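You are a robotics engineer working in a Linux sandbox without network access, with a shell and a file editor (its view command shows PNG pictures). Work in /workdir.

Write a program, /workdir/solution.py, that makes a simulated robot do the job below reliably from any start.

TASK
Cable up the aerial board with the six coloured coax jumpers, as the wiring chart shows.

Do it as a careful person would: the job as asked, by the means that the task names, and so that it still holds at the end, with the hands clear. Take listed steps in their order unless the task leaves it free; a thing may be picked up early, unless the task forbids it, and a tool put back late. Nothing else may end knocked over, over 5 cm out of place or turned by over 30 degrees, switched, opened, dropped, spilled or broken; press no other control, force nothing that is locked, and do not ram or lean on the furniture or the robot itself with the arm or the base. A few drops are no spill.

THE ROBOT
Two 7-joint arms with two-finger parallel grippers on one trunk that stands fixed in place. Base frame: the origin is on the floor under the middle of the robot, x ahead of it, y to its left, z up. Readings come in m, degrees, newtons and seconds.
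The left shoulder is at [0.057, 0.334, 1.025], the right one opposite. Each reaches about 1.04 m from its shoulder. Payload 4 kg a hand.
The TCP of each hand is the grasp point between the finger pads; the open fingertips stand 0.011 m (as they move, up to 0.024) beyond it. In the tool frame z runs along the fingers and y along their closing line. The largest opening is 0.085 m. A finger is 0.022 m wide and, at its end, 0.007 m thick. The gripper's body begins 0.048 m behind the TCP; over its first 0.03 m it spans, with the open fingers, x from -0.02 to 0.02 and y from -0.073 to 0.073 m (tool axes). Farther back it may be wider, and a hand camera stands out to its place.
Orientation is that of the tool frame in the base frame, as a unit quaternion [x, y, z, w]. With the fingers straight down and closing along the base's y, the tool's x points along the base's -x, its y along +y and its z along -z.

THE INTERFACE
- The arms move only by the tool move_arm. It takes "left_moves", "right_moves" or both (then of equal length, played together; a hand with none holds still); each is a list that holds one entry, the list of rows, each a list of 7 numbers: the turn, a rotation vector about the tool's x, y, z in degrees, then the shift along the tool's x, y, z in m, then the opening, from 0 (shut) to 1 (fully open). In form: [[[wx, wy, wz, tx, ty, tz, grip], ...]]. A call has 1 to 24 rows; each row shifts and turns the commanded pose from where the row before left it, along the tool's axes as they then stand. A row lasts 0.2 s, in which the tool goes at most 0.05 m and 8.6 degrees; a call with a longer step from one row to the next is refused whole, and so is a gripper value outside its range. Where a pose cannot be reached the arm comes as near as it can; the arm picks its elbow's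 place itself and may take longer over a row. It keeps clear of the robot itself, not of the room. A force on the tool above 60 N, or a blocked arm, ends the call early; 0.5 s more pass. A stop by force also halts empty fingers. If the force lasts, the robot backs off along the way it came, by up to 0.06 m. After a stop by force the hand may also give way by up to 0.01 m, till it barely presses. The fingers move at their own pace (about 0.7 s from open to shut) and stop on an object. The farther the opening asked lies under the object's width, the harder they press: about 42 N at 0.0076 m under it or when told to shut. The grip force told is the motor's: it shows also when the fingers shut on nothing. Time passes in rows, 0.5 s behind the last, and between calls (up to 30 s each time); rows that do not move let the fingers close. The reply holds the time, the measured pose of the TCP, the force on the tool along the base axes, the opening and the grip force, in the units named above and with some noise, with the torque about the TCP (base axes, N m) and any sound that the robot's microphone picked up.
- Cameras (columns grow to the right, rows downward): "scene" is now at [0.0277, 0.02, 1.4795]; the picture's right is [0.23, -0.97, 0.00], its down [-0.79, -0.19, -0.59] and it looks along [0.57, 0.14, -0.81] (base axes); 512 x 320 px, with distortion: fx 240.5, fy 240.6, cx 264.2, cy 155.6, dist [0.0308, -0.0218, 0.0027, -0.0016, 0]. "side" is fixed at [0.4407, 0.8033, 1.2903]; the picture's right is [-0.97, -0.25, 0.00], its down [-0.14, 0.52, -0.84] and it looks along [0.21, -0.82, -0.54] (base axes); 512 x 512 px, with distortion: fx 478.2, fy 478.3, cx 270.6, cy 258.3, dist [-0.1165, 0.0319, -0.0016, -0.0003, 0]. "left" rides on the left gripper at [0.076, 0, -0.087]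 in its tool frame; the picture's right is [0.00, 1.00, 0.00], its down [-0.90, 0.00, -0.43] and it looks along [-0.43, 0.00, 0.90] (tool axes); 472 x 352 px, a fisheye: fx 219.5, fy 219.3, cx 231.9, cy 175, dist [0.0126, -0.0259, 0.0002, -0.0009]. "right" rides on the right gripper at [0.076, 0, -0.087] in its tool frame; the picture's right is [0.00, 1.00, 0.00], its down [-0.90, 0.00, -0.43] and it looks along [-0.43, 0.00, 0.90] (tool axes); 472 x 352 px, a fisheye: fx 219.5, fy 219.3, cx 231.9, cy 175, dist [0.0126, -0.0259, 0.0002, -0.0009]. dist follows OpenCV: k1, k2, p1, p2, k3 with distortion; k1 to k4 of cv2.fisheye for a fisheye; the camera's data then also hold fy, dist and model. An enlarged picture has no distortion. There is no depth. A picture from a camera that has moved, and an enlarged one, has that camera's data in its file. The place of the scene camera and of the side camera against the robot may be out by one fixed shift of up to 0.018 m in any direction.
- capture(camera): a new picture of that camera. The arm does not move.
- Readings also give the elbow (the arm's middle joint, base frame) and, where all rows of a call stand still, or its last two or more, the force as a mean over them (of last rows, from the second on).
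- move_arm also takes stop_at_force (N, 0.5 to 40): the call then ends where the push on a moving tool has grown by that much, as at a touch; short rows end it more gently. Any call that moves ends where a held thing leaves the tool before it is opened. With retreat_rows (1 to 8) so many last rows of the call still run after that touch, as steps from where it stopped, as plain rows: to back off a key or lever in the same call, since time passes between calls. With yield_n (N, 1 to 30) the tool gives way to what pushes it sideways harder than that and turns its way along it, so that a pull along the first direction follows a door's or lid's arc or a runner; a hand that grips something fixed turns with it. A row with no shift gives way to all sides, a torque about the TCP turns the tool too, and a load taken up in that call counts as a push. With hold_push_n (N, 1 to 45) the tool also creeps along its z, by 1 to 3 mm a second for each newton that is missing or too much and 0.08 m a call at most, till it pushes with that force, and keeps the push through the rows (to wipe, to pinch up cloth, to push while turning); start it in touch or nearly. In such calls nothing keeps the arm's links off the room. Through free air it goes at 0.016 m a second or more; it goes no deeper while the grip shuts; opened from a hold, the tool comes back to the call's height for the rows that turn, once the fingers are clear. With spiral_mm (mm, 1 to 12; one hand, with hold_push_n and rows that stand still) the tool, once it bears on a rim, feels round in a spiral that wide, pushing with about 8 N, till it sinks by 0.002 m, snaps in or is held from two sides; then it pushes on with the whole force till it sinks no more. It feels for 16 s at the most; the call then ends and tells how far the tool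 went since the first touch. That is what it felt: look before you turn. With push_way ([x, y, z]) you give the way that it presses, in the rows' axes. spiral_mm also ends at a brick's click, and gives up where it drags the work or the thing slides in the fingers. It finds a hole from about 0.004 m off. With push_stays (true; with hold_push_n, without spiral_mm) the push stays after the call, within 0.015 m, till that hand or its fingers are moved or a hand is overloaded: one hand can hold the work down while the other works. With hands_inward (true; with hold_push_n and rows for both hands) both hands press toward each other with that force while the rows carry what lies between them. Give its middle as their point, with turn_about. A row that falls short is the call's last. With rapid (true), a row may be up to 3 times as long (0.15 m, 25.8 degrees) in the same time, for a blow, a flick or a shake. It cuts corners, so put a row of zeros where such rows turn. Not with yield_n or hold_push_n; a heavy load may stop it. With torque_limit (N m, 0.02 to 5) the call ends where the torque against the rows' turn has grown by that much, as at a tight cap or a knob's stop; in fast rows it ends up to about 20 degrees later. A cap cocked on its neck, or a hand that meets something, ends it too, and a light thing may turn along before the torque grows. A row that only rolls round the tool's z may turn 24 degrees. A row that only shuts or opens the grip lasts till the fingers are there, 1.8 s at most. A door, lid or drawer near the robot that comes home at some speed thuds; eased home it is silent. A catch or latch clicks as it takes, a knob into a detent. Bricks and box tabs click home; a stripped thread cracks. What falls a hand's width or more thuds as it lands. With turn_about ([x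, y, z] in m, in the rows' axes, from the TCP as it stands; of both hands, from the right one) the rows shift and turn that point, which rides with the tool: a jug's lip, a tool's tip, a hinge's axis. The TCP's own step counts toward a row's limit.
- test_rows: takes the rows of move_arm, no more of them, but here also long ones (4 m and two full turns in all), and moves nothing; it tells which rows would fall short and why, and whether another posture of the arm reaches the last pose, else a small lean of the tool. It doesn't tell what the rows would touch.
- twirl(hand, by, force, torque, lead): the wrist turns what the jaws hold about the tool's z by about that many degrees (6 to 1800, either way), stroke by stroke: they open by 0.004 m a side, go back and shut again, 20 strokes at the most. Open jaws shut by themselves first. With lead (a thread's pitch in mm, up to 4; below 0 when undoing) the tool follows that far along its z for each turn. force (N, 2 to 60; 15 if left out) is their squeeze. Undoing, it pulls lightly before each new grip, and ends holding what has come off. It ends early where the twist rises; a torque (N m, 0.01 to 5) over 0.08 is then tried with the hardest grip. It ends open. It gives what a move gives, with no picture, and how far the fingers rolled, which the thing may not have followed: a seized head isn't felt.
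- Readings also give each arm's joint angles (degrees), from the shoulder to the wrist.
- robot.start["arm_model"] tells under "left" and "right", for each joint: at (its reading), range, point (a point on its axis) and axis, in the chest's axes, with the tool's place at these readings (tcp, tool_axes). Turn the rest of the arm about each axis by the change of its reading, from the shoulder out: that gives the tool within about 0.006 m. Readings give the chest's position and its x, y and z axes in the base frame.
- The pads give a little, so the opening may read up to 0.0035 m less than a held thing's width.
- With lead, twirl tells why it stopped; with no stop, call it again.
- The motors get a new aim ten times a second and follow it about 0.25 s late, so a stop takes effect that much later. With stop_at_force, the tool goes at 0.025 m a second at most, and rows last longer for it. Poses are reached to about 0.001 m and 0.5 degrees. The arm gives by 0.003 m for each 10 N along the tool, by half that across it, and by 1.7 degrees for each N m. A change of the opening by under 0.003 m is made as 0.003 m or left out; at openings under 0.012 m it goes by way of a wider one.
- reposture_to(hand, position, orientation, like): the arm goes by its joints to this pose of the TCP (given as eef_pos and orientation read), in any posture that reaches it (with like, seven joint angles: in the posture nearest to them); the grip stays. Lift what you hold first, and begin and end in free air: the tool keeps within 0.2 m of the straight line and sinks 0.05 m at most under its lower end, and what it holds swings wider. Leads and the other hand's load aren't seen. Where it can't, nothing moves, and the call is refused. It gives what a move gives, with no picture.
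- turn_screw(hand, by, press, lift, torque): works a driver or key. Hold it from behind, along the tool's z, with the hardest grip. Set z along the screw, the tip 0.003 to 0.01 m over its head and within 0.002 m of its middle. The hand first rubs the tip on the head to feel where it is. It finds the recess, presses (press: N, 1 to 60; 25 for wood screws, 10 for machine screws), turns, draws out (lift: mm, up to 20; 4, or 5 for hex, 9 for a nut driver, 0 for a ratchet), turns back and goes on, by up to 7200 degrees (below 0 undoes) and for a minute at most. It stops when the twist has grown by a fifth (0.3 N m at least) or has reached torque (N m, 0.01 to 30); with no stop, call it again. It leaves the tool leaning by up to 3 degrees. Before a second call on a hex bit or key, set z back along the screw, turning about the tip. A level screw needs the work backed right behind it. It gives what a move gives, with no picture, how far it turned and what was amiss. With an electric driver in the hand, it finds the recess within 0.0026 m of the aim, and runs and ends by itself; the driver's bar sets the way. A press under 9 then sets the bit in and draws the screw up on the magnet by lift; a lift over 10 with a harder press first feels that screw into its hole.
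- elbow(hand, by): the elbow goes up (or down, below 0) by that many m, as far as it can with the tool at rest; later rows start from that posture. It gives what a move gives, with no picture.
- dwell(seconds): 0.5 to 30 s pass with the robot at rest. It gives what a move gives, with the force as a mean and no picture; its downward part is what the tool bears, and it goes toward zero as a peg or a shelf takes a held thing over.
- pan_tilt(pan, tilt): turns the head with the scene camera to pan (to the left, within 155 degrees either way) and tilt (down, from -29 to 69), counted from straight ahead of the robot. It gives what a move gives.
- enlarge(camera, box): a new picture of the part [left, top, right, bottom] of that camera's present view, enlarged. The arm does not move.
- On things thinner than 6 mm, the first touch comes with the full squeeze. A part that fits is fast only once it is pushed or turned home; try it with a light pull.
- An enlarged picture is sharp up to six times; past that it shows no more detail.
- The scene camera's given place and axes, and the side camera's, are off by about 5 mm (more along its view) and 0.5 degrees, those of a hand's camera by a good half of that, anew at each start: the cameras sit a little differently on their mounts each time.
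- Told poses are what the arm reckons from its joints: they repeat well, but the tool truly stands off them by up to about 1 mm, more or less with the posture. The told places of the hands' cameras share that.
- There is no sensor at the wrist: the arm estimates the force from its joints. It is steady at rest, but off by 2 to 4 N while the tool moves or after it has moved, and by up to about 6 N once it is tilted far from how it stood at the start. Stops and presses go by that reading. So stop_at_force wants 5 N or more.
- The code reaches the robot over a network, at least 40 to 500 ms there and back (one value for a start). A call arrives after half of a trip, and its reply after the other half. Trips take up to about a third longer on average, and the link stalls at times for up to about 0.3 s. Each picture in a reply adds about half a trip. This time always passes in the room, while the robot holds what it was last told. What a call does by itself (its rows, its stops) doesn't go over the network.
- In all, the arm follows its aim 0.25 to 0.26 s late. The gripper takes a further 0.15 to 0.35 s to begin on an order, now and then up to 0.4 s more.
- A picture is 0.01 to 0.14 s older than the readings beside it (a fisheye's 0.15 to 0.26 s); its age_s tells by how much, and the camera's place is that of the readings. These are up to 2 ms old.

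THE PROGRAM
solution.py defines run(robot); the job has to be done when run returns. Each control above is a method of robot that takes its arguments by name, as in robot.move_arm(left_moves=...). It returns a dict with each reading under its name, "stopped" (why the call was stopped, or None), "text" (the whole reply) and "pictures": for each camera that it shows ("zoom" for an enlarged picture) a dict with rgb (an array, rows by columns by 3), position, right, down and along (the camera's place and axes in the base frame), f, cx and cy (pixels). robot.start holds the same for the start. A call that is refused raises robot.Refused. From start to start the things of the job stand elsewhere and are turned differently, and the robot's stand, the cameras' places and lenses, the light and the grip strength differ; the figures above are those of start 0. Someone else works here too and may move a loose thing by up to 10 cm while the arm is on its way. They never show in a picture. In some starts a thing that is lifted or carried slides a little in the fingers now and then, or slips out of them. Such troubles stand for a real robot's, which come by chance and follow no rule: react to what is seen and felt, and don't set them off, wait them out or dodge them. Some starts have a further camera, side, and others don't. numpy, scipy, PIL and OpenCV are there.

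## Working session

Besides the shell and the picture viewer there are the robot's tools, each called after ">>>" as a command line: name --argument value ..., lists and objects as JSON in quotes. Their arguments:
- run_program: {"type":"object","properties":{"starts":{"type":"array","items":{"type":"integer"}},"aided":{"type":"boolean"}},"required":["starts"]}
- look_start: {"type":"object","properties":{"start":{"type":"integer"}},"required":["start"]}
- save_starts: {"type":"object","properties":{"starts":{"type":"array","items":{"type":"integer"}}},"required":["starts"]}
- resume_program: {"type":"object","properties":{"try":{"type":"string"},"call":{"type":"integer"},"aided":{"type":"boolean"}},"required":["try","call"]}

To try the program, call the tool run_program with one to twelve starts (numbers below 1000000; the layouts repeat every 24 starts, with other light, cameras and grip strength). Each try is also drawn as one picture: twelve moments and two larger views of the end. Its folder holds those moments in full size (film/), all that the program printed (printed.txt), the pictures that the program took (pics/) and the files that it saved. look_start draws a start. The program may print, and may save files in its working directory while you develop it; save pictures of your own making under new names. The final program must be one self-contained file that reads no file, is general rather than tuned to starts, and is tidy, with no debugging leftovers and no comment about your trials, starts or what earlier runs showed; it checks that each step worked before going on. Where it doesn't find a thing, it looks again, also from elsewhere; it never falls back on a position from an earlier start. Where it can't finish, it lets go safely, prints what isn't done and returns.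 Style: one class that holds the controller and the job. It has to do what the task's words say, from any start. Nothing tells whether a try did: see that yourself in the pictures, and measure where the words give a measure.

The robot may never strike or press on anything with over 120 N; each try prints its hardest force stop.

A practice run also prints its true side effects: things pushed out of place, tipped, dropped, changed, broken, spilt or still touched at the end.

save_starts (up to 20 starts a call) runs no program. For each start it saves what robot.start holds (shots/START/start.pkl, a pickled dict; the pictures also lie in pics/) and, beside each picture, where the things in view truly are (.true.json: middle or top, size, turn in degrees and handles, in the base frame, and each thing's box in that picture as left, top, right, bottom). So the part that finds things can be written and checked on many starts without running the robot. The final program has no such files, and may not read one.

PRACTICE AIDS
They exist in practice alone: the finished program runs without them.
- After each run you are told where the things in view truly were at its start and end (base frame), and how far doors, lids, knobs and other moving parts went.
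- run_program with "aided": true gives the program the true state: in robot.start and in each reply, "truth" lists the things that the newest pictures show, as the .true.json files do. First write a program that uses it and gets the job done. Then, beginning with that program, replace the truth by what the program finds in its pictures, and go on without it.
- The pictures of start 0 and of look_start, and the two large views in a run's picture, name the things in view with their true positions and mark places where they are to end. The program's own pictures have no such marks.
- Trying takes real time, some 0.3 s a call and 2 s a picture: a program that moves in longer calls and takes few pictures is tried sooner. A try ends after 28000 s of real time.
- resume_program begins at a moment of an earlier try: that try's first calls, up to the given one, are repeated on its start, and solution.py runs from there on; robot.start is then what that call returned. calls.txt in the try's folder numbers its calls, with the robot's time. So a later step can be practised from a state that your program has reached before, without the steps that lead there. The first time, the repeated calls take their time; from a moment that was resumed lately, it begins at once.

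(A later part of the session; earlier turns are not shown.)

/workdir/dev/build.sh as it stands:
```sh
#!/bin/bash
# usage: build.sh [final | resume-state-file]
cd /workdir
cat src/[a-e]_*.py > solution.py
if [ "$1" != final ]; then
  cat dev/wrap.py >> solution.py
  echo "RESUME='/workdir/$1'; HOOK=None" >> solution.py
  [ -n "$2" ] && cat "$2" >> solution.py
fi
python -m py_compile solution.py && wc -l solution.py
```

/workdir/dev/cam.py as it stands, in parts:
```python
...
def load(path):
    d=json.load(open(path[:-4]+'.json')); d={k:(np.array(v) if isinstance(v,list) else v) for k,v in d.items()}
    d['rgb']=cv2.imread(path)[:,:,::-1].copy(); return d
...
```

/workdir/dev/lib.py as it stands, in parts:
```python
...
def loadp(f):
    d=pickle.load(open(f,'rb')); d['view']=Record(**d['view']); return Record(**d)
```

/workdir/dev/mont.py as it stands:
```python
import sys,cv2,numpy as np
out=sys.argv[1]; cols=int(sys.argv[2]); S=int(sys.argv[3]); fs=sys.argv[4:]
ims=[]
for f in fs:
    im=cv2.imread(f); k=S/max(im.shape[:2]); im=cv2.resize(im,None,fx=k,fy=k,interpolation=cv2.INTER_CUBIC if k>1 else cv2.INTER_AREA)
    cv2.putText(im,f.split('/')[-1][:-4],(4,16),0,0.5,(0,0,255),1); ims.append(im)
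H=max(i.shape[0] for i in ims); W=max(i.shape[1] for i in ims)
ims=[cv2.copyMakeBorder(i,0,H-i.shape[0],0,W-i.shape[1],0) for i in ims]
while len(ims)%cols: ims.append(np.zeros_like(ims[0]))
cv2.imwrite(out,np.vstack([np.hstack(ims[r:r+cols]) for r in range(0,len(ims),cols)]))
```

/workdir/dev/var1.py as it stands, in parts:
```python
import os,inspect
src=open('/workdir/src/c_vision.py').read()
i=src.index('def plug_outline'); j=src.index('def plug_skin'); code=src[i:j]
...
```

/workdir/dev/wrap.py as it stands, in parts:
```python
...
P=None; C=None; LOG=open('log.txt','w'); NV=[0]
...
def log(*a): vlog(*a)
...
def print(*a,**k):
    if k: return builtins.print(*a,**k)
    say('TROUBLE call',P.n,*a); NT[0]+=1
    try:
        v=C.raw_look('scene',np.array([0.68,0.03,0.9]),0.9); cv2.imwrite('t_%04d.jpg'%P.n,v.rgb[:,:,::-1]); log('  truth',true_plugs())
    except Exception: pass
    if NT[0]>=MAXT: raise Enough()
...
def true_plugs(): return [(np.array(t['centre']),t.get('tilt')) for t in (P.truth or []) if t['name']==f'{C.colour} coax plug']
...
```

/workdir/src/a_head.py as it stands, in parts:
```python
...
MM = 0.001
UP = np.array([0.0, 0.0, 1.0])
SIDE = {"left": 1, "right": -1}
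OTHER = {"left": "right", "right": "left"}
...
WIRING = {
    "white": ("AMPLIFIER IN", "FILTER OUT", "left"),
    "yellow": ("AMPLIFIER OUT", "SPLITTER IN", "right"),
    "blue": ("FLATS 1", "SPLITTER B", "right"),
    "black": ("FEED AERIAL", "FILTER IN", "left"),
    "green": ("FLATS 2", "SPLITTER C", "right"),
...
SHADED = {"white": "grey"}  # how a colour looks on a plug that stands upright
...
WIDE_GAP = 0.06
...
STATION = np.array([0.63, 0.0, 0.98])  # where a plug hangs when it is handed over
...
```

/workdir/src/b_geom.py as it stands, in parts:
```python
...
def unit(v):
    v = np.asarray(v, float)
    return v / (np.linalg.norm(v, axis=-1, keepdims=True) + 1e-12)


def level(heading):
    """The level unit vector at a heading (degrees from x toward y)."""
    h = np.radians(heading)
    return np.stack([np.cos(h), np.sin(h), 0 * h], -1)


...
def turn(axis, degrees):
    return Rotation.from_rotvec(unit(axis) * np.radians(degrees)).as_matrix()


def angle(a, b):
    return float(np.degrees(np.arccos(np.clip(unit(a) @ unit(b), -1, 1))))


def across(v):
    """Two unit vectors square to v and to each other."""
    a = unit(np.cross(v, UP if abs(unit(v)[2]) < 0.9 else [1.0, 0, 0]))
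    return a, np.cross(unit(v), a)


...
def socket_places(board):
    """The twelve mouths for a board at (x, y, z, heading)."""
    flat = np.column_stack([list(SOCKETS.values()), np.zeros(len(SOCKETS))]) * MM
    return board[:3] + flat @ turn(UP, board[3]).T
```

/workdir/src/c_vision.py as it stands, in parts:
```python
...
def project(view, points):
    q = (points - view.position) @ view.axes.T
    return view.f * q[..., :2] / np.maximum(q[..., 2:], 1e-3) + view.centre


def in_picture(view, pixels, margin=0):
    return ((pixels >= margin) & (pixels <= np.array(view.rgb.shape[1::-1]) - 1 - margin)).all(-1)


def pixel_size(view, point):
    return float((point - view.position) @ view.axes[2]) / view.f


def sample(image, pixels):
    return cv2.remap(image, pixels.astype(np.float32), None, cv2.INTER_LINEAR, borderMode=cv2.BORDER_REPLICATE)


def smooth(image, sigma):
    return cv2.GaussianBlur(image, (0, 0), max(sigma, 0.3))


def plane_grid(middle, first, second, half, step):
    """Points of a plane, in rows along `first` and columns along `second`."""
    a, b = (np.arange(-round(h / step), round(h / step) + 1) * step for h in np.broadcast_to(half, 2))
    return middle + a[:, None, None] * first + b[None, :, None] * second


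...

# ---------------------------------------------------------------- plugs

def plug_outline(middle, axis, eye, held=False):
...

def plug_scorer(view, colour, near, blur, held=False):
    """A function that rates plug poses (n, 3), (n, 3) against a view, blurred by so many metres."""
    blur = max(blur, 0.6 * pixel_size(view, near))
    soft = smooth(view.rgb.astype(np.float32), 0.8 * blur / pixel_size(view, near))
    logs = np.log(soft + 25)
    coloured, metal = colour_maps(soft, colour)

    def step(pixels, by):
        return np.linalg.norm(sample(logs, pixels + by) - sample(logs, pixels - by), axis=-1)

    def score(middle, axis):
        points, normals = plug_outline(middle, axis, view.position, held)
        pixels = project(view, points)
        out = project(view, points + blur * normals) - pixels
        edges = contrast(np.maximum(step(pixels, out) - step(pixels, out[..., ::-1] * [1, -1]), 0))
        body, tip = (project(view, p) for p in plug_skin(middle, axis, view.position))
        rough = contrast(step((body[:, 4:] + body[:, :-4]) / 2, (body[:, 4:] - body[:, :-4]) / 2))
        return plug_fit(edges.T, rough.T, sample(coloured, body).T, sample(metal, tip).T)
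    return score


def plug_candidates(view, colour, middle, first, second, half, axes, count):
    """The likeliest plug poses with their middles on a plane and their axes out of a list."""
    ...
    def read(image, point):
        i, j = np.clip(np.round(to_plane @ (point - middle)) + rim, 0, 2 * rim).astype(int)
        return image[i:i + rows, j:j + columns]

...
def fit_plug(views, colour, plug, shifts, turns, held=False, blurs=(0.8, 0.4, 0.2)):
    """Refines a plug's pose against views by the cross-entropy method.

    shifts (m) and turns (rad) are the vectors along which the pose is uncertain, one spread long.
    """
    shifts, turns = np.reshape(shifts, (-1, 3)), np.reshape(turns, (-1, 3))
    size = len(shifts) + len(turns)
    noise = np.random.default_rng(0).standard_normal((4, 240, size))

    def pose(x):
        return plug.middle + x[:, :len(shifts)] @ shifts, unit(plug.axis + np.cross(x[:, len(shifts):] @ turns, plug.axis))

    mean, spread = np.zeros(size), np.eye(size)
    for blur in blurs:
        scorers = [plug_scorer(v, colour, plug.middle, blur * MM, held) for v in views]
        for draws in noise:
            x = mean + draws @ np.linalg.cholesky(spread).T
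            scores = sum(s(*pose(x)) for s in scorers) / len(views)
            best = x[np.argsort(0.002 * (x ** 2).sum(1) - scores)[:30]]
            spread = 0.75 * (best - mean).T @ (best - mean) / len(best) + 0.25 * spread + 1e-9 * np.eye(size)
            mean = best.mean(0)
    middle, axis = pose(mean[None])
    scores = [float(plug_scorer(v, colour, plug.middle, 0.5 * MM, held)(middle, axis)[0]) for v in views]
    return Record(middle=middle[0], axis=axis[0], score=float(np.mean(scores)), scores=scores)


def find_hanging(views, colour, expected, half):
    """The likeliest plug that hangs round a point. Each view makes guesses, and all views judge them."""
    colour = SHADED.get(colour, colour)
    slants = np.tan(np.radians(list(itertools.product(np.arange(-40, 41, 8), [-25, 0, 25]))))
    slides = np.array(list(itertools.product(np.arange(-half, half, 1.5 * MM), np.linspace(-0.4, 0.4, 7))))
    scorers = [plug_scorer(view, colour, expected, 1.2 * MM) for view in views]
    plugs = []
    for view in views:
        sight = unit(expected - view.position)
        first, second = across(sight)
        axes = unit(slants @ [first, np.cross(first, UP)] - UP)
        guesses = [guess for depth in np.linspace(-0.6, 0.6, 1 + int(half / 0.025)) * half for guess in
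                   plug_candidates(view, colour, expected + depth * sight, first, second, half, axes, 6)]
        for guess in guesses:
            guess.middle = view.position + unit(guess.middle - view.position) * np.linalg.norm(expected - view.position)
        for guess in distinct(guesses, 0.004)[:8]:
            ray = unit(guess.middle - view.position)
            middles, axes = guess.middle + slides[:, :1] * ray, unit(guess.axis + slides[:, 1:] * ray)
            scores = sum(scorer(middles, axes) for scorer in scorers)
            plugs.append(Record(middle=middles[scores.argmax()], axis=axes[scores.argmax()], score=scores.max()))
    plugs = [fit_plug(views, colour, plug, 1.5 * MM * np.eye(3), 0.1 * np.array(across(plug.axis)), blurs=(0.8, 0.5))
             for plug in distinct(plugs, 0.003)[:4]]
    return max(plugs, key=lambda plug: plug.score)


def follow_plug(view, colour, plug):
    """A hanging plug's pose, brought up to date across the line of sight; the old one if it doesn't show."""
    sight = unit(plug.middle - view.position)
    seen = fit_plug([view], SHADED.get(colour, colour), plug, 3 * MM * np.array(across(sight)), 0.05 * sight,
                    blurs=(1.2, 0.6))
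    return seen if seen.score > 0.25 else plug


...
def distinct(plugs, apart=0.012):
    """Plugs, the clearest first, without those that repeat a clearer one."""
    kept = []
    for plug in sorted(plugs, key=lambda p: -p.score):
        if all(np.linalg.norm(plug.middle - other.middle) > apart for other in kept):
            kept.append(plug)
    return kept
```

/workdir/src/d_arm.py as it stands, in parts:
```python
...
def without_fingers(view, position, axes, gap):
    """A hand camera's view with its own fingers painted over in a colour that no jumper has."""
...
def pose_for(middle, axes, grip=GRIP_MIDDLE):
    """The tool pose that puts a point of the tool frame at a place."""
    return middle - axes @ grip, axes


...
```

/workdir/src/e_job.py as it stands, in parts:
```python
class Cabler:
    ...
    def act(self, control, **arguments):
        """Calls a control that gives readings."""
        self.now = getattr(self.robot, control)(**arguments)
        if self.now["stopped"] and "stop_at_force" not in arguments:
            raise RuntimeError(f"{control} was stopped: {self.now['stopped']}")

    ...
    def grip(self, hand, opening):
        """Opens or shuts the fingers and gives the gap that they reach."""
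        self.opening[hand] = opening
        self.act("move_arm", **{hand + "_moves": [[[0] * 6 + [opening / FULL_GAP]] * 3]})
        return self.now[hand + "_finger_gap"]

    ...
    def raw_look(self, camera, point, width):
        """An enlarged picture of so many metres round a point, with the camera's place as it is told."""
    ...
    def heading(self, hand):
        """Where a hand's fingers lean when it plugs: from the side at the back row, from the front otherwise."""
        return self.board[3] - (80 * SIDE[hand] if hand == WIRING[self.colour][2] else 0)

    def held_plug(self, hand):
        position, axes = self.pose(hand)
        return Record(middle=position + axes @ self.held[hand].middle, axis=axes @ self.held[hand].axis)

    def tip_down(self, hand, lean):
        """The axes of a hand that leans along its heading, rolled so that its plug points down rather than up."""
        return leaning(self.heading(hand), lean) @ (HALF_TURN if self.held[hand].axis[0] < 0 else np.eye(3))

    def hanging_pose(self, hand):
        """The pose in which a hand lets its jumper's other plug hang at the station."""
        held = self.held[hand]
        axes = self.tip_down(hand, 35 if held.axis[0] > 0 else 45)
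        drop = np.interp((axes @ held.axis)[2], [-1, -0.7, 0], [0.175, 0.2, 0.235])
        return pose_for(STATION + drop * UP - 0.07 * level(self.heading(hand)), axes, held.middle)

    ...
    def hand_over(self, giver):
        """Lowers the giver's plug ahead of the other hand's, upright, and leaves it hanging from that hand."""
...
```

View /tmp/m.jpg

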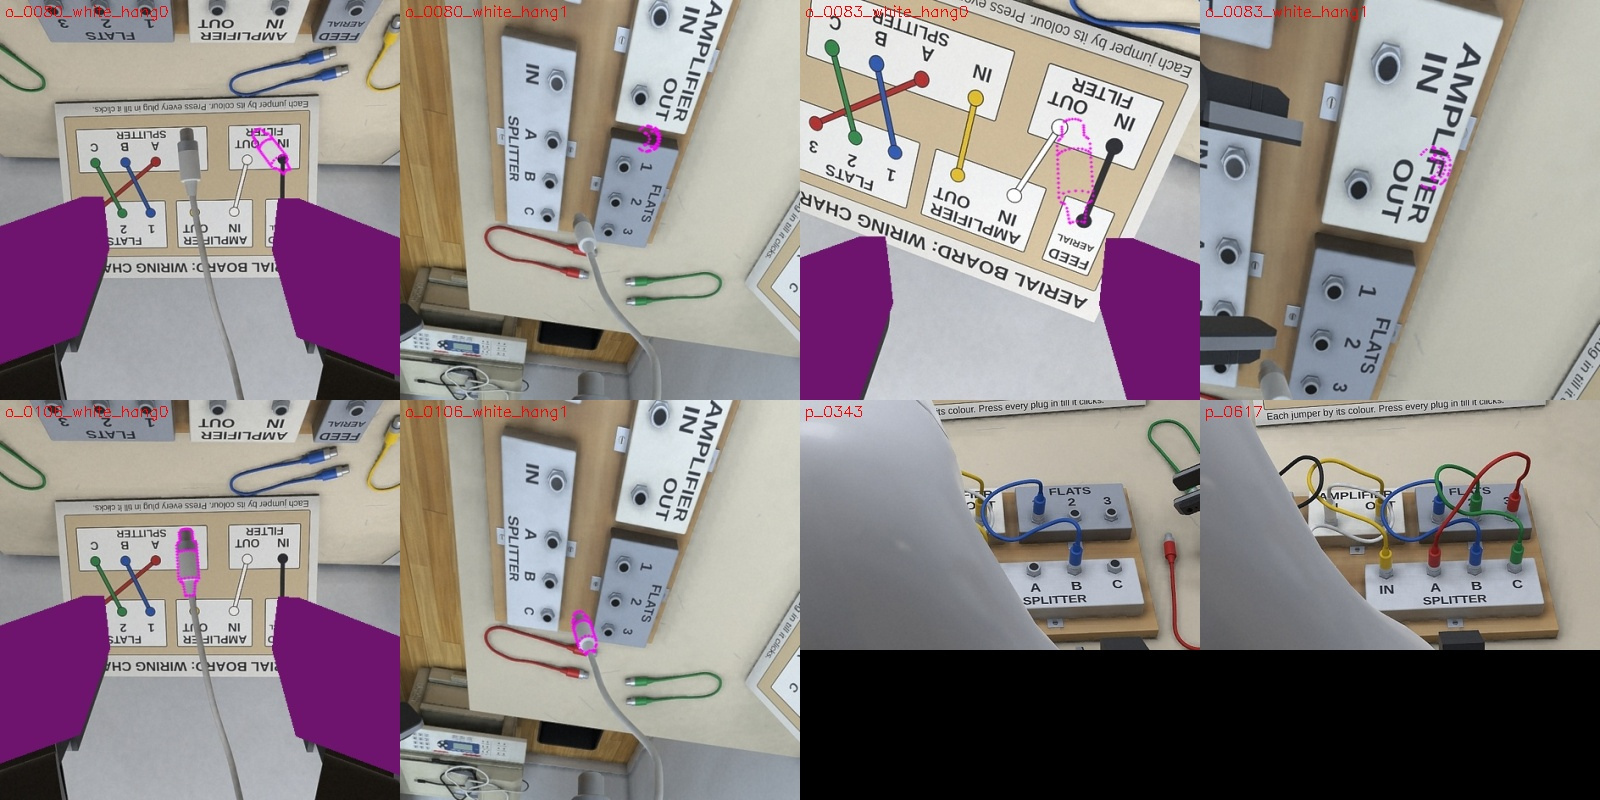

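```bash
cd /workdir && cat dev/lib.py dev/t_hang.py; grep "  grasp\|== step white" runs/027_start5/log.txt | cut -c1-200; python - <<'E'
import pickle,sys
sys.path.insert(0,'dev')
d,n=pickle.load(open('runs/027_start5/s_0054.pkl','rb')); print(d['held'])
E
```

```text
import sys,json,pickle,glob,time
exec(''.join(open(f).read() for f in sorted(glob.glob('/workdir/src/[a-d]_*.py'))))
np.set_printoptions(precision=3,suppress=True,linewidth=200)
def toview(d):
    return Record(rgb=d['rgb'],position=np.array(d['position'],float),axes=np.array([d['right'],d['down'],d['along']],float),f=d['f'],centre=np.array([d['cx'],d['cy']]))
def loadv(path):
    d=json.load(open(path[:-4]+'.json')); d['rgb']=cv2.imread(path)[:,:,::-1].copy(); return toview(d)
def draw(view,plugs,crop=None,size=256,held=False,text=None):
    k=1; im=view.rgb[:,:,::-1].copy(); o=np.zeros(2)
    if crop is not None:
        c=project(view,plugs[0].middle); h=crop/pixel_size(view,plugs[0].middle); k=size/(2*h); o=c-h
        im=cv2.warpAffine(im,np.array([[k,0,-k*o[0]],[0,k,-k*o[1]]]),(size,size),flags=cv2.INTER_CUBIC)
    for p in plugs:
        P,N=plug_outline(p.middle[None],p.axis[None],view.position,held)
        for u in (project(view,P[0])-o)*k: cv2.circle(im,(int(u[0]*16),int(u[1]*16)),12,(255,0,255),-1,cv2.LINE_AA,4)
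    if text: cv2.putText(im,text,(3,14),0,0.45,(0,0,255),1)
    return im
def sheet(ims,cols,out='/workdir/v/m.png'):
    ims=list(ims)
    while len(ims)%cols: ims.append(np.zeros_like(ims[0]))
    cv2.imwrite(out,np.vstack([np.hstack(ims[r:r+cols]) for r in range(0,len(ims),cols)]))
def loadp(f):
    d=pickle.load(open(f,'rb')); d['view']=Record(**d['view']); return Record(**d)
exec(open('/workdir/dev/lib.py').read())
ims=[]
for run in sys.argv[1:]:
  fs=sorted(glob.glob(f'runs/{run}/v_*.pkl'))
  for a,b in zip(fs,fs[1:]):
    A,B=loadp(a),loadp(b)
    if A.camera=='scene' or B.camera!=OTHER[A.camera] or np.abs(A.point-B.point).max()>1e-9: continue
    half=0.085 if np.allclose(A.point,STATION) else 0.02
    V=[without_fingers(A.view,*A.pose[A.camera],0.06),without_fingers(B.view,*B.pose[B.camera],0.014)]
    t=time.time(); p=find_hanging(V,A.colour,A.point,half)
    c,tilt=min(B.truth,key=lambda x:np.linalg.norm(x[0]-p.middle),default=(p.middle,0))
    print(b[-8:-4],A.colour,half,np.round((p.middle-c)*1000,1),round(angle(p.axis,-UP)),tilt,np.round(p.scores,2),'%.1fs'%(time.time()-t))
    ims+=[cv2.resize(draw(v,[p]),(300,300)) for v in V]
sheet(ims[:24],6)
39 78 == step white {'left': None, 'right': None} 0
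45 78   grasp left 5.2 [0.8639 0.0207 0.7664] z [ 0.2783 -0.6529 -0.7044] y [-0.9469 -0.3096 -0.0872] x [ 0.1612 -0.6912  0.7044] D 0.728
49 100   grasp left 5.5 [0.865  0.0193 0.7664] z [ 0.368  -0.6069 -0.7044] y [-0.8935 -0.4406 -0.0872] x [ 0.2575 -0.6614  0.7044] D 0.704
54 111 == step white {'left': False, 'right': None} 0
69 146 == step white {'left': False, 'right': True} 0
74 156 == step white {'left': None, 'right': True} 0
{'left': namespace(middle=array([-0.00565511,  0.        ,  0.02140629]), axis=array([0.73379447, 0.        , 0.67937153]), firm=False), 'right': None}
```

```bash
cd /workdir && cat dev/h1.py; python - <<'E'
import json,glob
print(glob.glob('runs/027_start5/pics/000*'))
E
cat > dev/h2.py <<'E'
def HOOK(C):
    def snap(tag):
        for cam in ('scene','side'):
            try:
                if cam=='scene': v=C.raw_look('scene',np.array([0.62,0.03,1.1]),0.5).rgb
                else: v=P.enlarge(camera='side',box=[120,20,420,320])['pictures']['zoom']['rgb']
                cv2.imwrite('h_%s_%04d.jpg'%(cam,P.n),v[:,:,::-1])
            except Exception as e: log(e)
        log('  truth',true_plugs(),[(C.held_plug(h).middle,round(angle(C.held_plug(h).axis,-UP))) for h in SIDE if C.held[h]])
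    mv=C.move
    def move(*a,**k):
        mv(*a,**k); snap('')
    snap(''); C.move=move
    C.hand_over('left')
E
dev/build.sh runs/027_start5/s_0069.pkl dev/h2.py
```

```text
def HOOK(C):
    C.colour='white'; C.next_step(); C.next_step()
['runs/027_start5/pics/000_scene.png', 'runs/027_start5/pics/000_left.json', 'runs/027_start5/pics/000_left.png', 'runs/027_start5/pics/000_scene.json', 'runs/027_start5/pics/000_right.png', 'runs/027_start5/pics/000_side.json', 'runs/027_start5/pics/000_right.json', 'runs/027_start5/pics/000_side.png']
1313 solution.py
```

>>> resume_program --try "027_start5" --call 69 --aided true

```text
start 5: the program ran to its end; ended at 160 s after 15 calls; force stops 0; side effects: white jumper b is still touched; picture: runs/028_start5/film.png
truly, at the start (base frame, m): black coax jumper middle [0.584, 0.357, 0.743]; black coax plug middle [0.672, 0.365, 0.747], turned -77.0 degrees; black coax plug middle [0.664, 0.318, 0.747], turned 77.0 degrees; white coax jumper middle [0.841, 0.095, 0.743]; white coax plug middle [0.869, 0.011, 0.747], turned 92.0 degrees; white coax plug middle [0.821, 0.008, 0.747], turned 2.0 degrees; yellow coax jumper middle [0.848, 0.33, 0.743]; yellow coax plug middle [0.768, 0.289, 0.747], turned -81.0 degrees; yellow coax plug middle [0.759, 0.336, 0.747], turned -80.0 degrees; red coax jumper middle [0.58, -0.193, 0.743]; red coax plug middle [0.669, -0.187, 0.747], turned -100.0 degrees; red coax plug middle [0.659, -0.234, 0.747], turned -101.0 degrees; blue coax jumper middle [0.854, 0.101, 0.744]; blue coax plug middle [0.803, 0.174, 0.747], turned -78.0 degrees; blue coax plug middle [0.848, 0.19, 0.747], turned -161.0 degrees; green coax jumper middle [0.886, -0.197, 0.743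]
truly, at the end (base frame, m): black coax jumper middle [0.584, 0.357, 0.743]; black coax plug middle [0.672, 0.365, 0.747], turned -77.0 degrees; black coax plug middle [0.664, 0.318, 0.747], turned 77.0 degrees; white coax jumper middle [0.613, 0.021, 1.125]; white coax plug middle [0.61, 0.01, 0.999], turned 163.0 degrees; white coax plug middle [0.562, -0.001, 1.156], turned 77.0 degrees; yellow coax jumper middle [0.848, 0.33, 0.743]; yellow coax plug middle [0.768, 0.289, 0.747], turned -81.0 degrees; yellow coax plug middle [0.759, 0.336, 0.747], turned -80.0 degrees; red coax jumper middle [0.58, -0.193, 0.743]; red coax plug middle [0.669, -0.187, 0.747], turned -100.0 degrees; red coax plug middle [0.659, -0.234, 0.747], turned -101.0 degrees; blue coax jumper middle [0.824, 0.101, 0.743]; blue coax plug middle [0.793, 0.186, 0.747], turned -177.0 degrees; blue coax plug middle [0.848, 0.188, 0.747], turned 178.0 degrees; green coax jumper middle [0.886, -0.197, 0.743]
end: calls 84 clock 159.2 seated 0
```

```bash
cd /workdir && grep truth runs/028_start5/log.txt | cut -c1-250; python dev/mont.py /tmp/m.jpg 5 340 runs/028_start5/h_side*.jpg runs/028_start5/h_scene*.jpg
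```

```text
71 146   truth [(array([0.617, 0.068, 1.159]), 11), (array([ 0.608, -0.006,  0.971]), 10)] [(array([0.6172, 0.0688, 1.1563]), 12), (array([ 0.6063, -0.0061,  0.9721]), 4)]
74 150   truth [(array([0.635, 0.092, 1.071]), 3), (array([ 0.561, -0.001,  1.086]), 9)] [(array([0.6352, 0.0918, 1.0683]), 0), (array([ 0.5592, -0.0013,  1.0878]), 15)]
77 152   truth [(array([0.66, 0.  , 1.05]), 3), (array([0.561, 0.   , 1.155]), 8)] [(array([0.6599, 0.0001, 1.0475]), 0), (array([ 0.5593, -0.0004,  1.157 ]), 15)]
80 154   truth [(array([0.63 , 0.001, 0.983]), 3), (array([ 0.562, -0.002,  1.156]), 8)] [(array([0.63  , 0.0007, 0.98  ]), 0), (array([ 0.5607, -0.0018,  1.1577]), 15)]
84 159   truth [(array([0.61 , 0.01 , 0.999]), 27), (array([ 0.562, -0.001,  1.156]), 8)] [(array([ 0.5606, -0.0013,  1.1579]), 15)]
```

View /tmp/m.jpg

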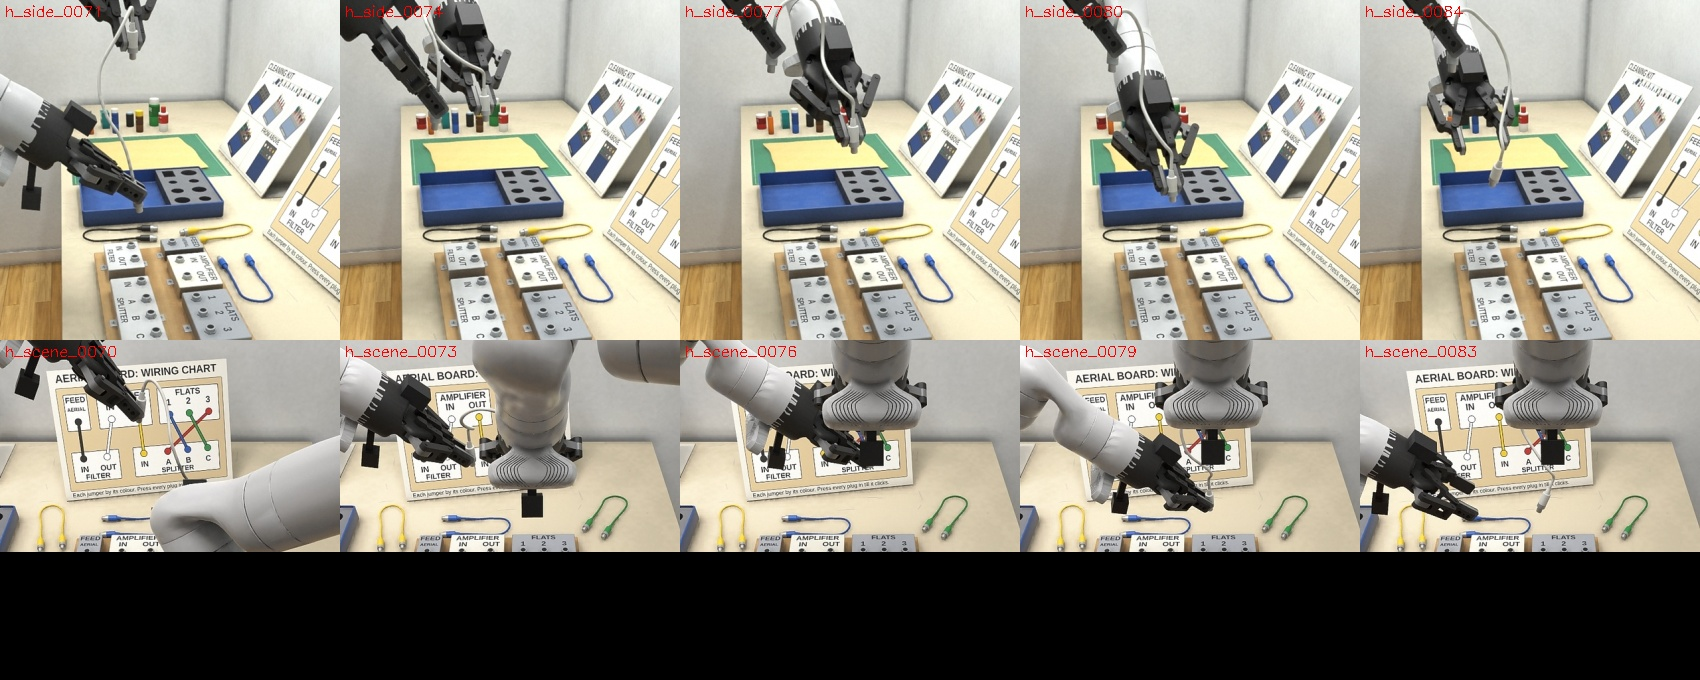

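```bash
cd /workdir && cat > dev/h2.py <<'E'
def HOOK(C):
    def snap(tag):
        v=P.enlarge(camera='side',box=[120,0,400,280])['pictures']['zoom']['rgb']
        cv2.imwrite('h_side_%04d.jpg'%(P.n),v[:,:,::-1])
        log('  truth',tag,true_plugs(),C.now['left_force'],C.now['right_force'])
    self=C; giver='left'
    keeper = OTHER[giver]
    top, ahead = self.hanging_pose(keeper), level(self.heading(keeper))
    kept = top[0] + top[1] @ self.held[keeper].middle
    axes = self.tip_down(giver, np.clip(angle(self.held[giver].axis, UP), 35, 60))
    way = [(0.07, kept + 0.12 * unit(ahead - level(self.heading(giver))) - 0.09 * UP),
           (0.0, kept + 0.1 * ahead - 0.11 * UP), (0.0, STATION)]
    for lower, place in way:
        self.move({keeper: (top[0] - lower * UP, top[1]), giver: pose_for(place, axes, self.held[giver].middle)},0.01, speed=0.1)
    for d in (0.02,0.04,0.055):
        self.move({giver: pose_for(STATION-d*UP-0.4*d*ahead, axes, self.held[giver].middle)},0.01, speed=0.1,rest=2); snap(d)
        self.grip(giver, WIDE_GAP); self.act('dwell',seconds=0.5)
        here=self.pose(giver)
        self.move({giver: (self.pose(giver)[0] - 0.08 * level(self.heading(giver)), axes)}, 0.01); snap('free')
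        break
E
sed -i 's/for d in (0.02,0.04,0.055)/for d in (0.045,)/' dev/h2.py; dev/build.sh runs/027_start5/s_0069.pkl dev/h2.py
```

```text
1319 solution.py
```

>>> resume_program --try "027_start5" --call 69 --aided true

```text
start 5: the program ran to its end; ended at 159 s after 9 calls; force stops 0; side effects: white jumper b is still touched; picture: runs/029_start5/film.png
truly, at the start (base frame, m): black coax jumper middle [0.584, 0.357, 0.743]; black coax plug middle [0.672, 0.365, 0.747], turned -77.0 degrees; black coax plug middle [0.664, 0.318, 0.747], turned 77.0 degrees; white coax jumper middle [0.841, 0.095, 0.743]; white coax plug middle [0.869, 0.011, 0.747], turned 92.0 degrees; white coax plug middle [0.821, 0.008, 0.747], turned 2.0 degrees; yellow coax jumper middle [0.848, 0.33, 0.743]; yellow coax plug middle [0.768, 0.289, 0.747], turned -81.0 degrees; yellow coax plug middle [0.759, 0.336, 0.747], turned -80.0 degrees; red coax jumper middle [0.58, -0.193, 0.743]; red coax plug middle [0.669, -0.187, 0.747], turned -100.0 degrees; red coax plug middle [0.659, -0.234, 0.747], turned -101.0 degrees; blue coax jumper middle [0.854, 0.101, 0.744]; blue coax plug middle [0.803, 0.174, 0.747], turned -78.0 degrees; blue coax plug middle [0.848, 0.19, 0.747], turned -161.0 degrees; green coax jumper middle [0.886, -0.197, 0.743]
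truly, at the end (base frame, m): black coax jumper middle [0.584, 0.357, 0.743]; black coax plug middle [0.672, 0.365, 0.747], turned -77.0 degrees; black coax plug middle [0.664, 0.318, 0.747], turned 77.0 degrees; white coax jumper middle [0.6, 0.021, 1.102]; white coax plug middle [0.6, 0.006, 0.965], turned -161.0 degrees; white coax plug middle [0.562, -0.001, 1.156], turned 77.0 degrees; yellow coax jumper middle [0.848, 0.33, 0.743]; yellow coax plug middle [0.768, 0.289, 0.747], turned -81.0 degrees; yellow coax plug middle [0.759, 0.336, 0.747], turned -80.0 degrees; red coax jumper middle [0.58, -0.193, 0.743]; red coax plug middle [0.669, -0.187, 0.747], turned -100.0 degrees; red coax plug middle [0.659, -0.234, 0.747], turned -101.0 degrees; blue coax jumper middle [0.824, 0.101, 0.743]; blue coax plug middle [0.793, 0.186, 0.747], turned -177.0 degrees; blue coax plug middle [0.848, 0.188, 0.747], turned 178.0 degrees; green coax jumper middle [0.886, -0.197, 0.743]
end: calls 78 clock 158.9 seated 0
```

```bash
cd /workdir && grep truth runs/029_start5/log.txt | cut -c1-250; python dev/mont.py /tmp/m.jpg 2 500 runs/029_start5/h_side*.jpg
```

```text
74 154   truth 0.045 [(array([ 0.612, -0.001,  0.938]), 3), (array([ 0.562, -0.001,  1.156]), 9)] [-3.2, 0.9, 2.0] [2.3, -1.7, 0.8]
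78 159   truth free [(array([0.6  , 0.006, 0.965]), 22), (array([ 0.562, -0.001,  1.156]), 9)] [-2.0, -0.6, 1.1] [2.1, -1.3, 0.6]
```

View /tmp/m.jpg

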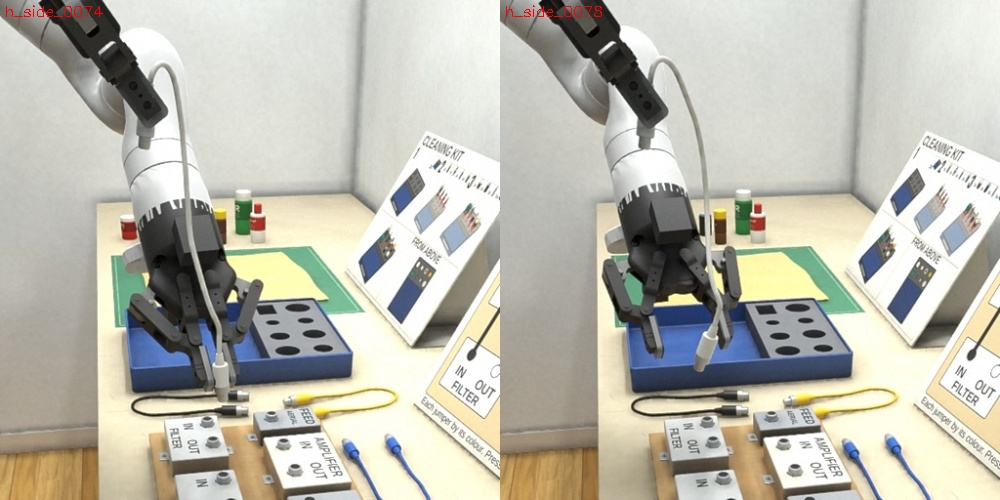

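```bash
cd /workdir && cat > dev/t7.py <<'E'
exec(open('/workdir/dev/lib.py').read())
A,B=loadp('runs/027_start6/v_0079.pkl'),loadp('runs/027_start6/v_0080.pkl')
V=[without_fingers(A.view,*A.pose[A.camera],0.06),without_fingers(B.view,*B.pose[B.camera],0.014)]
true=np.array([0.6232,-0.006,0.964]); ax=unit([-0.1931,-0.0858,-0.9774])
p=fit_plug(V,'grey',Record(middle=true,axis=ax),1.5*MM*np.eye(3),0.1*np.array(across(ax)),blurs=(0.8,0.5)); print(p)
slants = np.tan(np.radians(list(itertools.product(np.arange(-40, 41, 8), [-25, 0, 25]))))
for half in (0.085,0.05):
  for view in V:
    sight = unit(STATION - view.position)
    first, second = across(sight)
    axes = unit(slants @ [first, np.cross(first, UP)] - UP)
    for depth in np.linspace(-0.6, 0.6, 1 + int(half / 0.025)) * half:
        g=plug_candidates(view, 'grey', STATION + depth * sight, first, second, half, axes, 6)
        print(half,round(depth,3),[(round(x.score,2),int(np.linalg.norm(project(view,x.middle)-project(view,true))*pixel_size(view,true)*1000)) for x in g])
E
python dev/t7.py
```

```text
namespace(middle=array([ 0.623, -0.006,  0.964]), axis=array([-0.179, -0.104, -0.978]), score=0.4186151325702667, scores=[0.5171157121658325, 0.3201145529747009])
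0.085 -0.051 [(0.47, 55), (0.47, 55), (0.46, 71), (0.46, 13), (0.45, 135), (0.45, 52)]
0.085 -0.017 [(0.59, 0), (0.5, 73), (0.49, 36), (0.49, 33), (0.48, 46), (0.47, 66)]
0.085 0.017 [(0.59, 2), (0.52, 44), (0.5, 65), (0.49, 72), (0.49, 33), (0.49, 60)]
0.085 0.051 [(0.51, 42), (0.5, 65), (0.49, 50), (0.48, 4), (0.48, 79), (0.48, 34)]
0.085 -0.051 [(0.6, 127), (0.58, 78), (0.58, 55), (0.56, 63), (0.56, 142), (0.56, 123)]
0.085 -0.017 [(0.57, 129), (0.56, 56), (0.55, 79), (0.55, 64), (0.55, 117), (0.54, 121)]
0.085 0.017 [(0.53, 31), (0.52, 97), (0.52, 72), (0.52, 79), (0.52, 50), (0.51, 105)]
0.085 0.051 [(0.56, 96), (0.55, 74), (0.52, 81), (0.52, 52), (0.51, 61), (0.5, 80)]
0.05 -0.03 [(0.55, 1), (0.49, 34), (0.48, 65), (0.47, 36), (0.46, 54), (0.46, 46)]
0.05 0.0 [(0.61, 1), (0.5, 32), (0.49, 44), (0.49, 36), (0.48, 50), (0.46, 61)]
0.05 0.03 [(0.53, 2), (0.52, 44), (0.48, 57), (0.48, 34), (0.48, 51), (0.47, 30)]
0.05 -0.03 [(0.56, 63), (0.54, 31), (0.53, 51), (0.49, 68), (0.49, 50), (0.49, 72)]
0.05 0.0 [(0.54, 31), (0.52, 50), (0.49, 61), (0.47, 70), (0.47, 27), (0.47, 54)]
0.05 0.03 [(0.51, 30), (0.51, 49), (0.49, 60), (0.49, 1), (0.49, 36), (0.48, 53)]
```

```bash
cd /workdir && python - <<'E'
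import re
s=open('src/c_vision.py').read()
a=s.index('def find_hanging'); b=s.index('def follow_plug')
s=s[:a]+'''def find_hanging(views, colour, expected, half):
    """The likeliest plug that hangs round a point. Each view makes guesses, and all views judge them."""
    colour = SHADED.get(colour, colour)
    slants = np.tan(np.radians(list(itertools.product(np.arange(-40, 41, 8), [-25, 0, 25]))))
    slides = np.array(list(itertools.product(np.arange(-half, half, 1.5 * MM), np.linspace(-0.4, 0.4, 7))))
    scorers = [plug_scorer(view, colour, expected, 1.2 * MM) for view in views]
    plugs = []
    for view, count in zip(views, (4, 2)):
        sight = unit(expected - view.position)
        first, second = across(sight)
        axes = unit(slants @ [first, np.cross(first, UP)] - UP)
        guesses = [guess for depth in np.linspace(-0.6, 0.6, 1 + int(half / 0.025)) * half for guess in
                   plug_candidates(view, colour, expected + depth * sight, first, second, half, axes, 6)]
        for guess in guesses:
            guess.middle = view.position + unit(guess.middle - view.position) * np.linalg.norm(expected - view.position)
        guesses = distinct(guesses, 0.004)[:8]
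        for guess in guesses:
            ray = unit(guess.middle - view.position)
            middles, axes = guess.middle + slides[:, :1] * ray, unit(guess.axis + slides[:, 1:] * ray)
            scores = agreement([scorer(middles, axes) for scorer in scorers]) - np.linalg.norm(middles - expected, axis=1)
            guess.middle, guess.axis = middles[scores.argmax()], axes[scores.argmax()]
            guess.score += scores.max()
        plugs += [fit_plug(views, colour, guess, 1.5 * MM * np.eye(3), 0.1 * np.array(across(guess.axis)), blurs=(0.8, 0.5))
                  for guess in distinct(guesses, 0.003)[:count]]
    return max(plugs, key=lambda plug: plug.score - np.linalg.norm(plug.middle - expected))


'''+s[b:]
s=s.replace('''    scores = [float(plug_scorer(v, colour, plug.middle, 0.5 * MM, held)(middle, axis)[0]) for v in views]
    return Record(middle=middle[0], axis=axis[0], score=float(np.mean(scores)), scores=scores)''','''    scores = [plug_scorer(v, colour, plug.middle, 0.5 * MM, held)(middle, axis)[0] for v in views]
    return Record(middle=middle[0], axis=axis[0], score=float(agreement(scores)), scores=scores)''')
s=s.replace('''def plug_scorer(''','''def agreement(scores):
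    """One rating from those of several views: a poor one counts for more than a good one."""
    return 1 / np.mean(1 / np.maximum(scores, 0.01), 0)


def plug_scorer(''')
open('src/c_vision.py','w').write(s)
s=open('dev/t_hang.py').read()
s=s.replace("else 0.02","else 0.035").replace("print(b[-8:-4],A.colour,half,np.round((p.middle-c)*1000,1),round(angle(p.axis,-UP)),tilt,np.round(p.scores,2),'%.1fs'%(time.time()-t))",
"e=np.linalg.norm(p.middle-c)*1000; R.append((A.colour,e,p.score)); e>6 and print(run,b[-8:-4],A.colour,half,np.round((p.middle-c)*1000,1),round(angle(p.axis,-UP)),tilt,np.round(p.scores,2),'%.2f'%p.score,'%.1fs'%(time.time()-t))").replace("ims=[]","ims=[];R=[]")
s+="\nfor c in WIRING: print(c,sorted(round(r[2],2) for r in R if r[0]==c and r[1]<=6))\n"
open('dev/t_hang.py','w').write(s)
E
(python dev/t_hang.py 027_start6 027_start5 025_start5 026_start5 > /tmp/a.txt &  python dev/t_hang.py 024_start4 024_start5 023_start5 022_start5 021_start4 021_start5 020_start4 020_start5 > /tmp/b.txt; wait); cat /tmp/a.txt /tmp/b.txt
```

```text
027_start6 0083 white 0.035 [ 48.9  97.2 -41.3] 16 12 [0.24 0.37] 0.29 1.3s
027_start6 0086 white 0.035 [ 51.2 111.2 -51.6] 16 12 [0.36 0.25] 0.29 1.2s
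027_start6 0089 white 0.035 [ 14.4  87.1 -41.6] 4 12 [0.28 0.35] 0.31 1.3s
027_start6 0092 white 0.035 [ 39.4 107.4 -44. ] 12 12 [0.34 0.31] 0.33 1.3s
026_start5 0081 white 0.085 [-79.5 -16.6 -11.2] 39 30 [0.25 0.26] 0.26 1.7s
026_start5 0084 white 0.085 [  8.4  43.7 -21.1] 38 30 [0.29 0.17] 0.21 1.8s
white [0.34, 0.39, 0.41, 0.41, 0.42, 0.43, 0.43, 0.45, 0.46, 0.46, 0.48, 0.49, 0.51, 0.51, 0.52, 0.53, 0.54]
yellow [0.57, 0.6, 0.61, 0.69]
blue [0.57, 0.61, 0.61, 0.65]
black [0.51, 0.53, 0.54, 0.56]
green [0.5, 0.63, 0.63, 0.68]
red [0.53, 0.62, 0.63, 0.67]Traceback (most recent call last):
  File "/workdir/dev/t_hang.py", line 14, in <module>
    sheet(ims[:24],6)
    ~~~~~^^^^^^^^^^^^
  File "<string>", line 21, in sheet
    return _nx.concatenate(arrs, 0, dtype=dtype, casting=casting)
           ~~~~~~~~~~~~~~~^^^^^^^^^^^^^^^^^^^^^^^^^^^^^^^^^^^^^^^
ValueError: need at least one array to concatenate
```

```bash
cd /workdir && python - <<'E'
s=open('src/c_vision.py').read()
s=s.replace('''# ---------------------------------------------------------------- plugs
''','''def top_view(view, board, margin=0.0):
    """The modules' tops as a view shows them, set square to a board's pose, with the shading taken out."""
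    middle = socket_places(board).mean(0) - 8 * MM * UP
    pixels = project(view, plane_grid(middle, level(board[3]), level(board[3] + 90), np.add((0.1, 0.18), margin), 2 * MM))
    gray = np.log(sample(smooth(view.rgb.mean(2, dtype=np.float32), MM / pixel_size(view, middle)), pixels) + 20)
    return np.tanh(4 * (gray - smooth(gray, 4))) * in_picture(view, pixels).astype(np.float32)


def match_top(view, top, board):
    """(likeness, pose) of the board whose top looks most like a remembered one, within 12 cm of a pose."""
    found = []
    for heading in board[3] + np.arange(-30, 30.5, 1.0):
        likeness = cv2.matchTemplate(top_view(view, np.append(board[:3], heading), 0.12), top, cv2.TM_CCORR_NORMED)
        forth, aside = 2 * MM * np.array(np.unravel_index(likeness.argmax(), likeness.shape)) - 0.12
        found.append((likeness.max(), np.append(board[:3] + turn(UP, heading) @ [forth, aside, 0], heading)))
    return max(found, key=lambda match: match[0])


# ---------------------------------------------------------------- plugs
''')
open('src/c_vision.py','w').write(s)
E
cat > dev/t8.py <<'E'
exec(open('/workdir/dev/lib.py').read())
run='runs/027_start6/'
d,n=pickle.load(open(run+'s_0039.pkl','rb')); board=d['board']
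fs=sorted(glob.glob(run+'v_*.pkl')); V=[loadp(f) for f in fs]
mid=socket_places(board).mean(0)
sc=[(f,v) for f,v in zip(fs,V) if v.camera=='scene']
for f,v in sc[:8]: print(f,v.point,v.view.rgb.shape,in_picture(v.view,project(v.view,socket_places(board))).sum())
tops=[top_view(v.view,board) for f,v in sc[:6]]
top=np.where(np.abs(tops[1])>0,tops[1],tops[4])
cv2.imwrite('/tmp/top.png',(top*127+128))
off=board+[0.05,-0.07,0,8]
for f,v in zip(fs,V):
    w=v.view.rgb.shape[1]*pixel_size(v.view,mid)
    if w>0.3 and in_picture(v.view,project(v.view,socket_places(board))).sum()>=6:
        t=time.time(); s,b=match_top(v.view,top,off)
        print(f[-8:-4],v.camera,'%.2f'%s,'%.1f'%(1000*np.linalg.norm(socket_places(b)-socket_places(board),axis=1).max()),end=' | ')
print(time.time()-t)
E
python dev/t8.py
```

```text
runs/027_start6/v_0040.pkl [0.57  0.343 0.74 ] (320, 512, 3) 2
runs/027_start6/v_0041.pkl [0.57  0.033 0.74 ] (320, 512, 3) 12
runs/027_start6/v_0042.pkl [ 0.57  -0.277  0.74 ] (320, 512, 3) 4
runs/027_start6/v_0043.pkl [0.82  0.343 0.74 ] (320, 512, 3) 1
runs/027_start6/v_0044.pkl [0.82  0.033 0.74 ] (320, 512, 3) 6
runs/027_start6/v_0045.pkl [ 0.82  -0.277  0.74 ] (320, 512, 3) 2
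runs/027_start6/v_0135.pkl [ 0.631 -0.003  0.832] (320, 512, 3) 12
runs/027_start6/v_0155.pkl [ 0.631 -0.003  0.832] (320, 512, 3) 12
0041 scene 0.91 0.7 | 0044 scene 0.73 0.7 | 0062 left 0.35 2.4 | 0063 right 0.66 1.3 | 0079 right 0.47 2.4 | 0080 left 0.49 2.1 | 0105 right 0.47 1.3 | 0106 left 0.49 2.4 | 0135 scene 0.12 167.9 | 0155 scene 0.77 0.7 | 0161 scene 0.88 0.7 | 0164 scene 0.68 0.7 | 0180 left 0.66 0.7 | 0196 left 0.42 2.1 | 0197 right 0.52 0.7 | 0222 scene 0.28 0.7 | 0252 scene 0.73 0.7 | 0258 scene 0.85 0.7 | 0261 scene 0.65 0.7 | 0280 left 0.63 0.7 | 0296 left 0.38 0.7 | 0297 right 0.51 0.7 | 0326 scene 0.29 9.6 | 0343 scene 0.54 0.7 | 0349 scene 0.82 0.7 | 0352 scene 0.58 0.7 | 0368 right 0.31 2.4 | 0369 left 0.44 2.1 | 0385 left 0.27 2.4 | 0386 right 0.57 1.3 | 0414 scene 0.33 0.7 | 0429 scene 0.51 0.7 | 0435 scene 0.76 0.7 | 0438 scene 0.51 0.7 | 0453 left 0.28 2.1 | 0454 right 0.45 0.7 | 0471 left 0.55 0.7 | 0496 scene 0.37 0.7 | 0514 scene 0.34 0.7 | 0520 scene 0.73 0.7 | 0523 scene 0.47 0.7 | 0539 left 0.26 2.1 | 0540 right 0.43 0.7 | 0557 left 0.52 0.7 | 0598 scene 0.44 0.7 | 0617 scene 0.54 0.7 | 0.6469314098358154[ WARN:0@0.945] global loadsave.cpp:1063 imwrite_ Unsupported depth image for selected encoder is fallbacked to CV_8U.
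```

```bash
cd /workdir && cat > dev/t_probe.py <<'E'
import sys,re,numpy as np
for d in sys.argv[1:]:
    out=[]
    for l in open(f'runs/{d}/log.txt'):
        m=re.search(r'plug_in (\w+) (.*)',l)
        if m: cur=dict(hand=m[1],name=m[2],n=0,held='');out.append(cur);continue
        if not out: continue
        m=re.search(r'held \w+ \[(.*?)\] ang (\S+) (\w+) score (\S+) tilt (\d+) ?(.*)',l)
        if m and not cur['held']: cur['held']=' '.join(m[1].split())+' a'+m[2]+' s'+m[4]+' '+m[6]
        m=re.search(r'press (\S+) left (\S+) \[(.*?)\] mouth \[(.*?)\] off \[(.*?)\]',l)
        if m:
            cur['n']+=m[1]=='0.0125'; cur['last']=(m[2],m[3].split()[-1],' '.join(m[4].split()[:2]),' '.join(m[5].split()))
    for c in out: print(d[-7:],c['hand'][0],c['name'][:13].ljust(13),c['n'],c['held'],c.get('last'))
E
python dev/t_probe.py 027_start6
```

```text
_start6 l AMPLIFIER IN  2 4.4 -0.9 20.4 a50.6 s0.32 err [-0.8  2.2  2.2] tilt 4 ('0.6', '27.1', '0.8 -0.', '-0.3 1.3')
_start6 r FILTER OUT    2 6.6 1.4 19.1 a50.7 s0.43 err [-3.9  1.   1.4] tilt 10 ('0.2', '23.0', '-1.6 1.6', '-0.8 0.2')
_start6 r AMPLIFIER OUT 1 4.2 1.6 23.1 a50.1 s0.44 err [-0.9  0.6  2.1] tilt 6 ('-0.3', '20.1', '-0. -0.4', '0.2 1.9')
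_start6 l SPLITTER IN   4 6.4 -1.1 18. a52.6 s0.36 err [-4.9 -1.8  1.9] tilt 5 ('0.0', '24.2', '-0.4 -1.2', '-2.8 -0.2')
_start6 r FLATS 1       2 4.7 1.3 19. a52.2 s0.53 err [-1.3 -2.2  2. ] tilt 5 ('0.3', '22.7', '-0.2 -1.', '0.3 -1.5')
_start6 l SPLITTER B    2 4.3 -0.9 20.3 a51.7 s0.48 err [-3.1 -1.5  2. ] tilt 5 ('0.4', '22.3', '-0.8 -1.', '-0.5 -0.2')
_start6 l FEED AERIAL   2 4.5 -1.1 21.2 a50.6 s0.56 err [-1.4  0.7  2.1] tilt 5 ('0.3', '25.8', '0.6 0.6', '0. 1.1')
_start6 r FILTER IN     1 5. 0.9 21.3 a48.8 s0.49 err [-2.   0.8  1.5] tilt 4 ('-0.1', '19.9', '-0.8 1.6', '0.6 -0.4')
_start6 r FLATS 2       1 4.9 1.5 21.1 a50.7 s0.47  ('-0.3', '23.3', '-0.2 -0.8', '0.3 0.2')
_start6 l SPLITTER C    2 5. -1. 18.8 a51.7 s0.49  ('0.5', '22.4', '-1.2 -1.', '-1.4 -0.2')
_start6 r FLATS 3       4 5.6 1.5 18.7 a52.8 s0.45 err [-1.5 -3.   2.5] tilt 5 ('0.3', '25.4', '-0. -0.6', '-0.3 -3.')
_start6 l SPLITTER A    2 5.4 -0.9 20.6 a49.1 s0.34 err [-3.4 -1.4  2.4] tilt 7 ('0.1', '22.8', '-0.4 -1.2', '-0.8 -0.')
```

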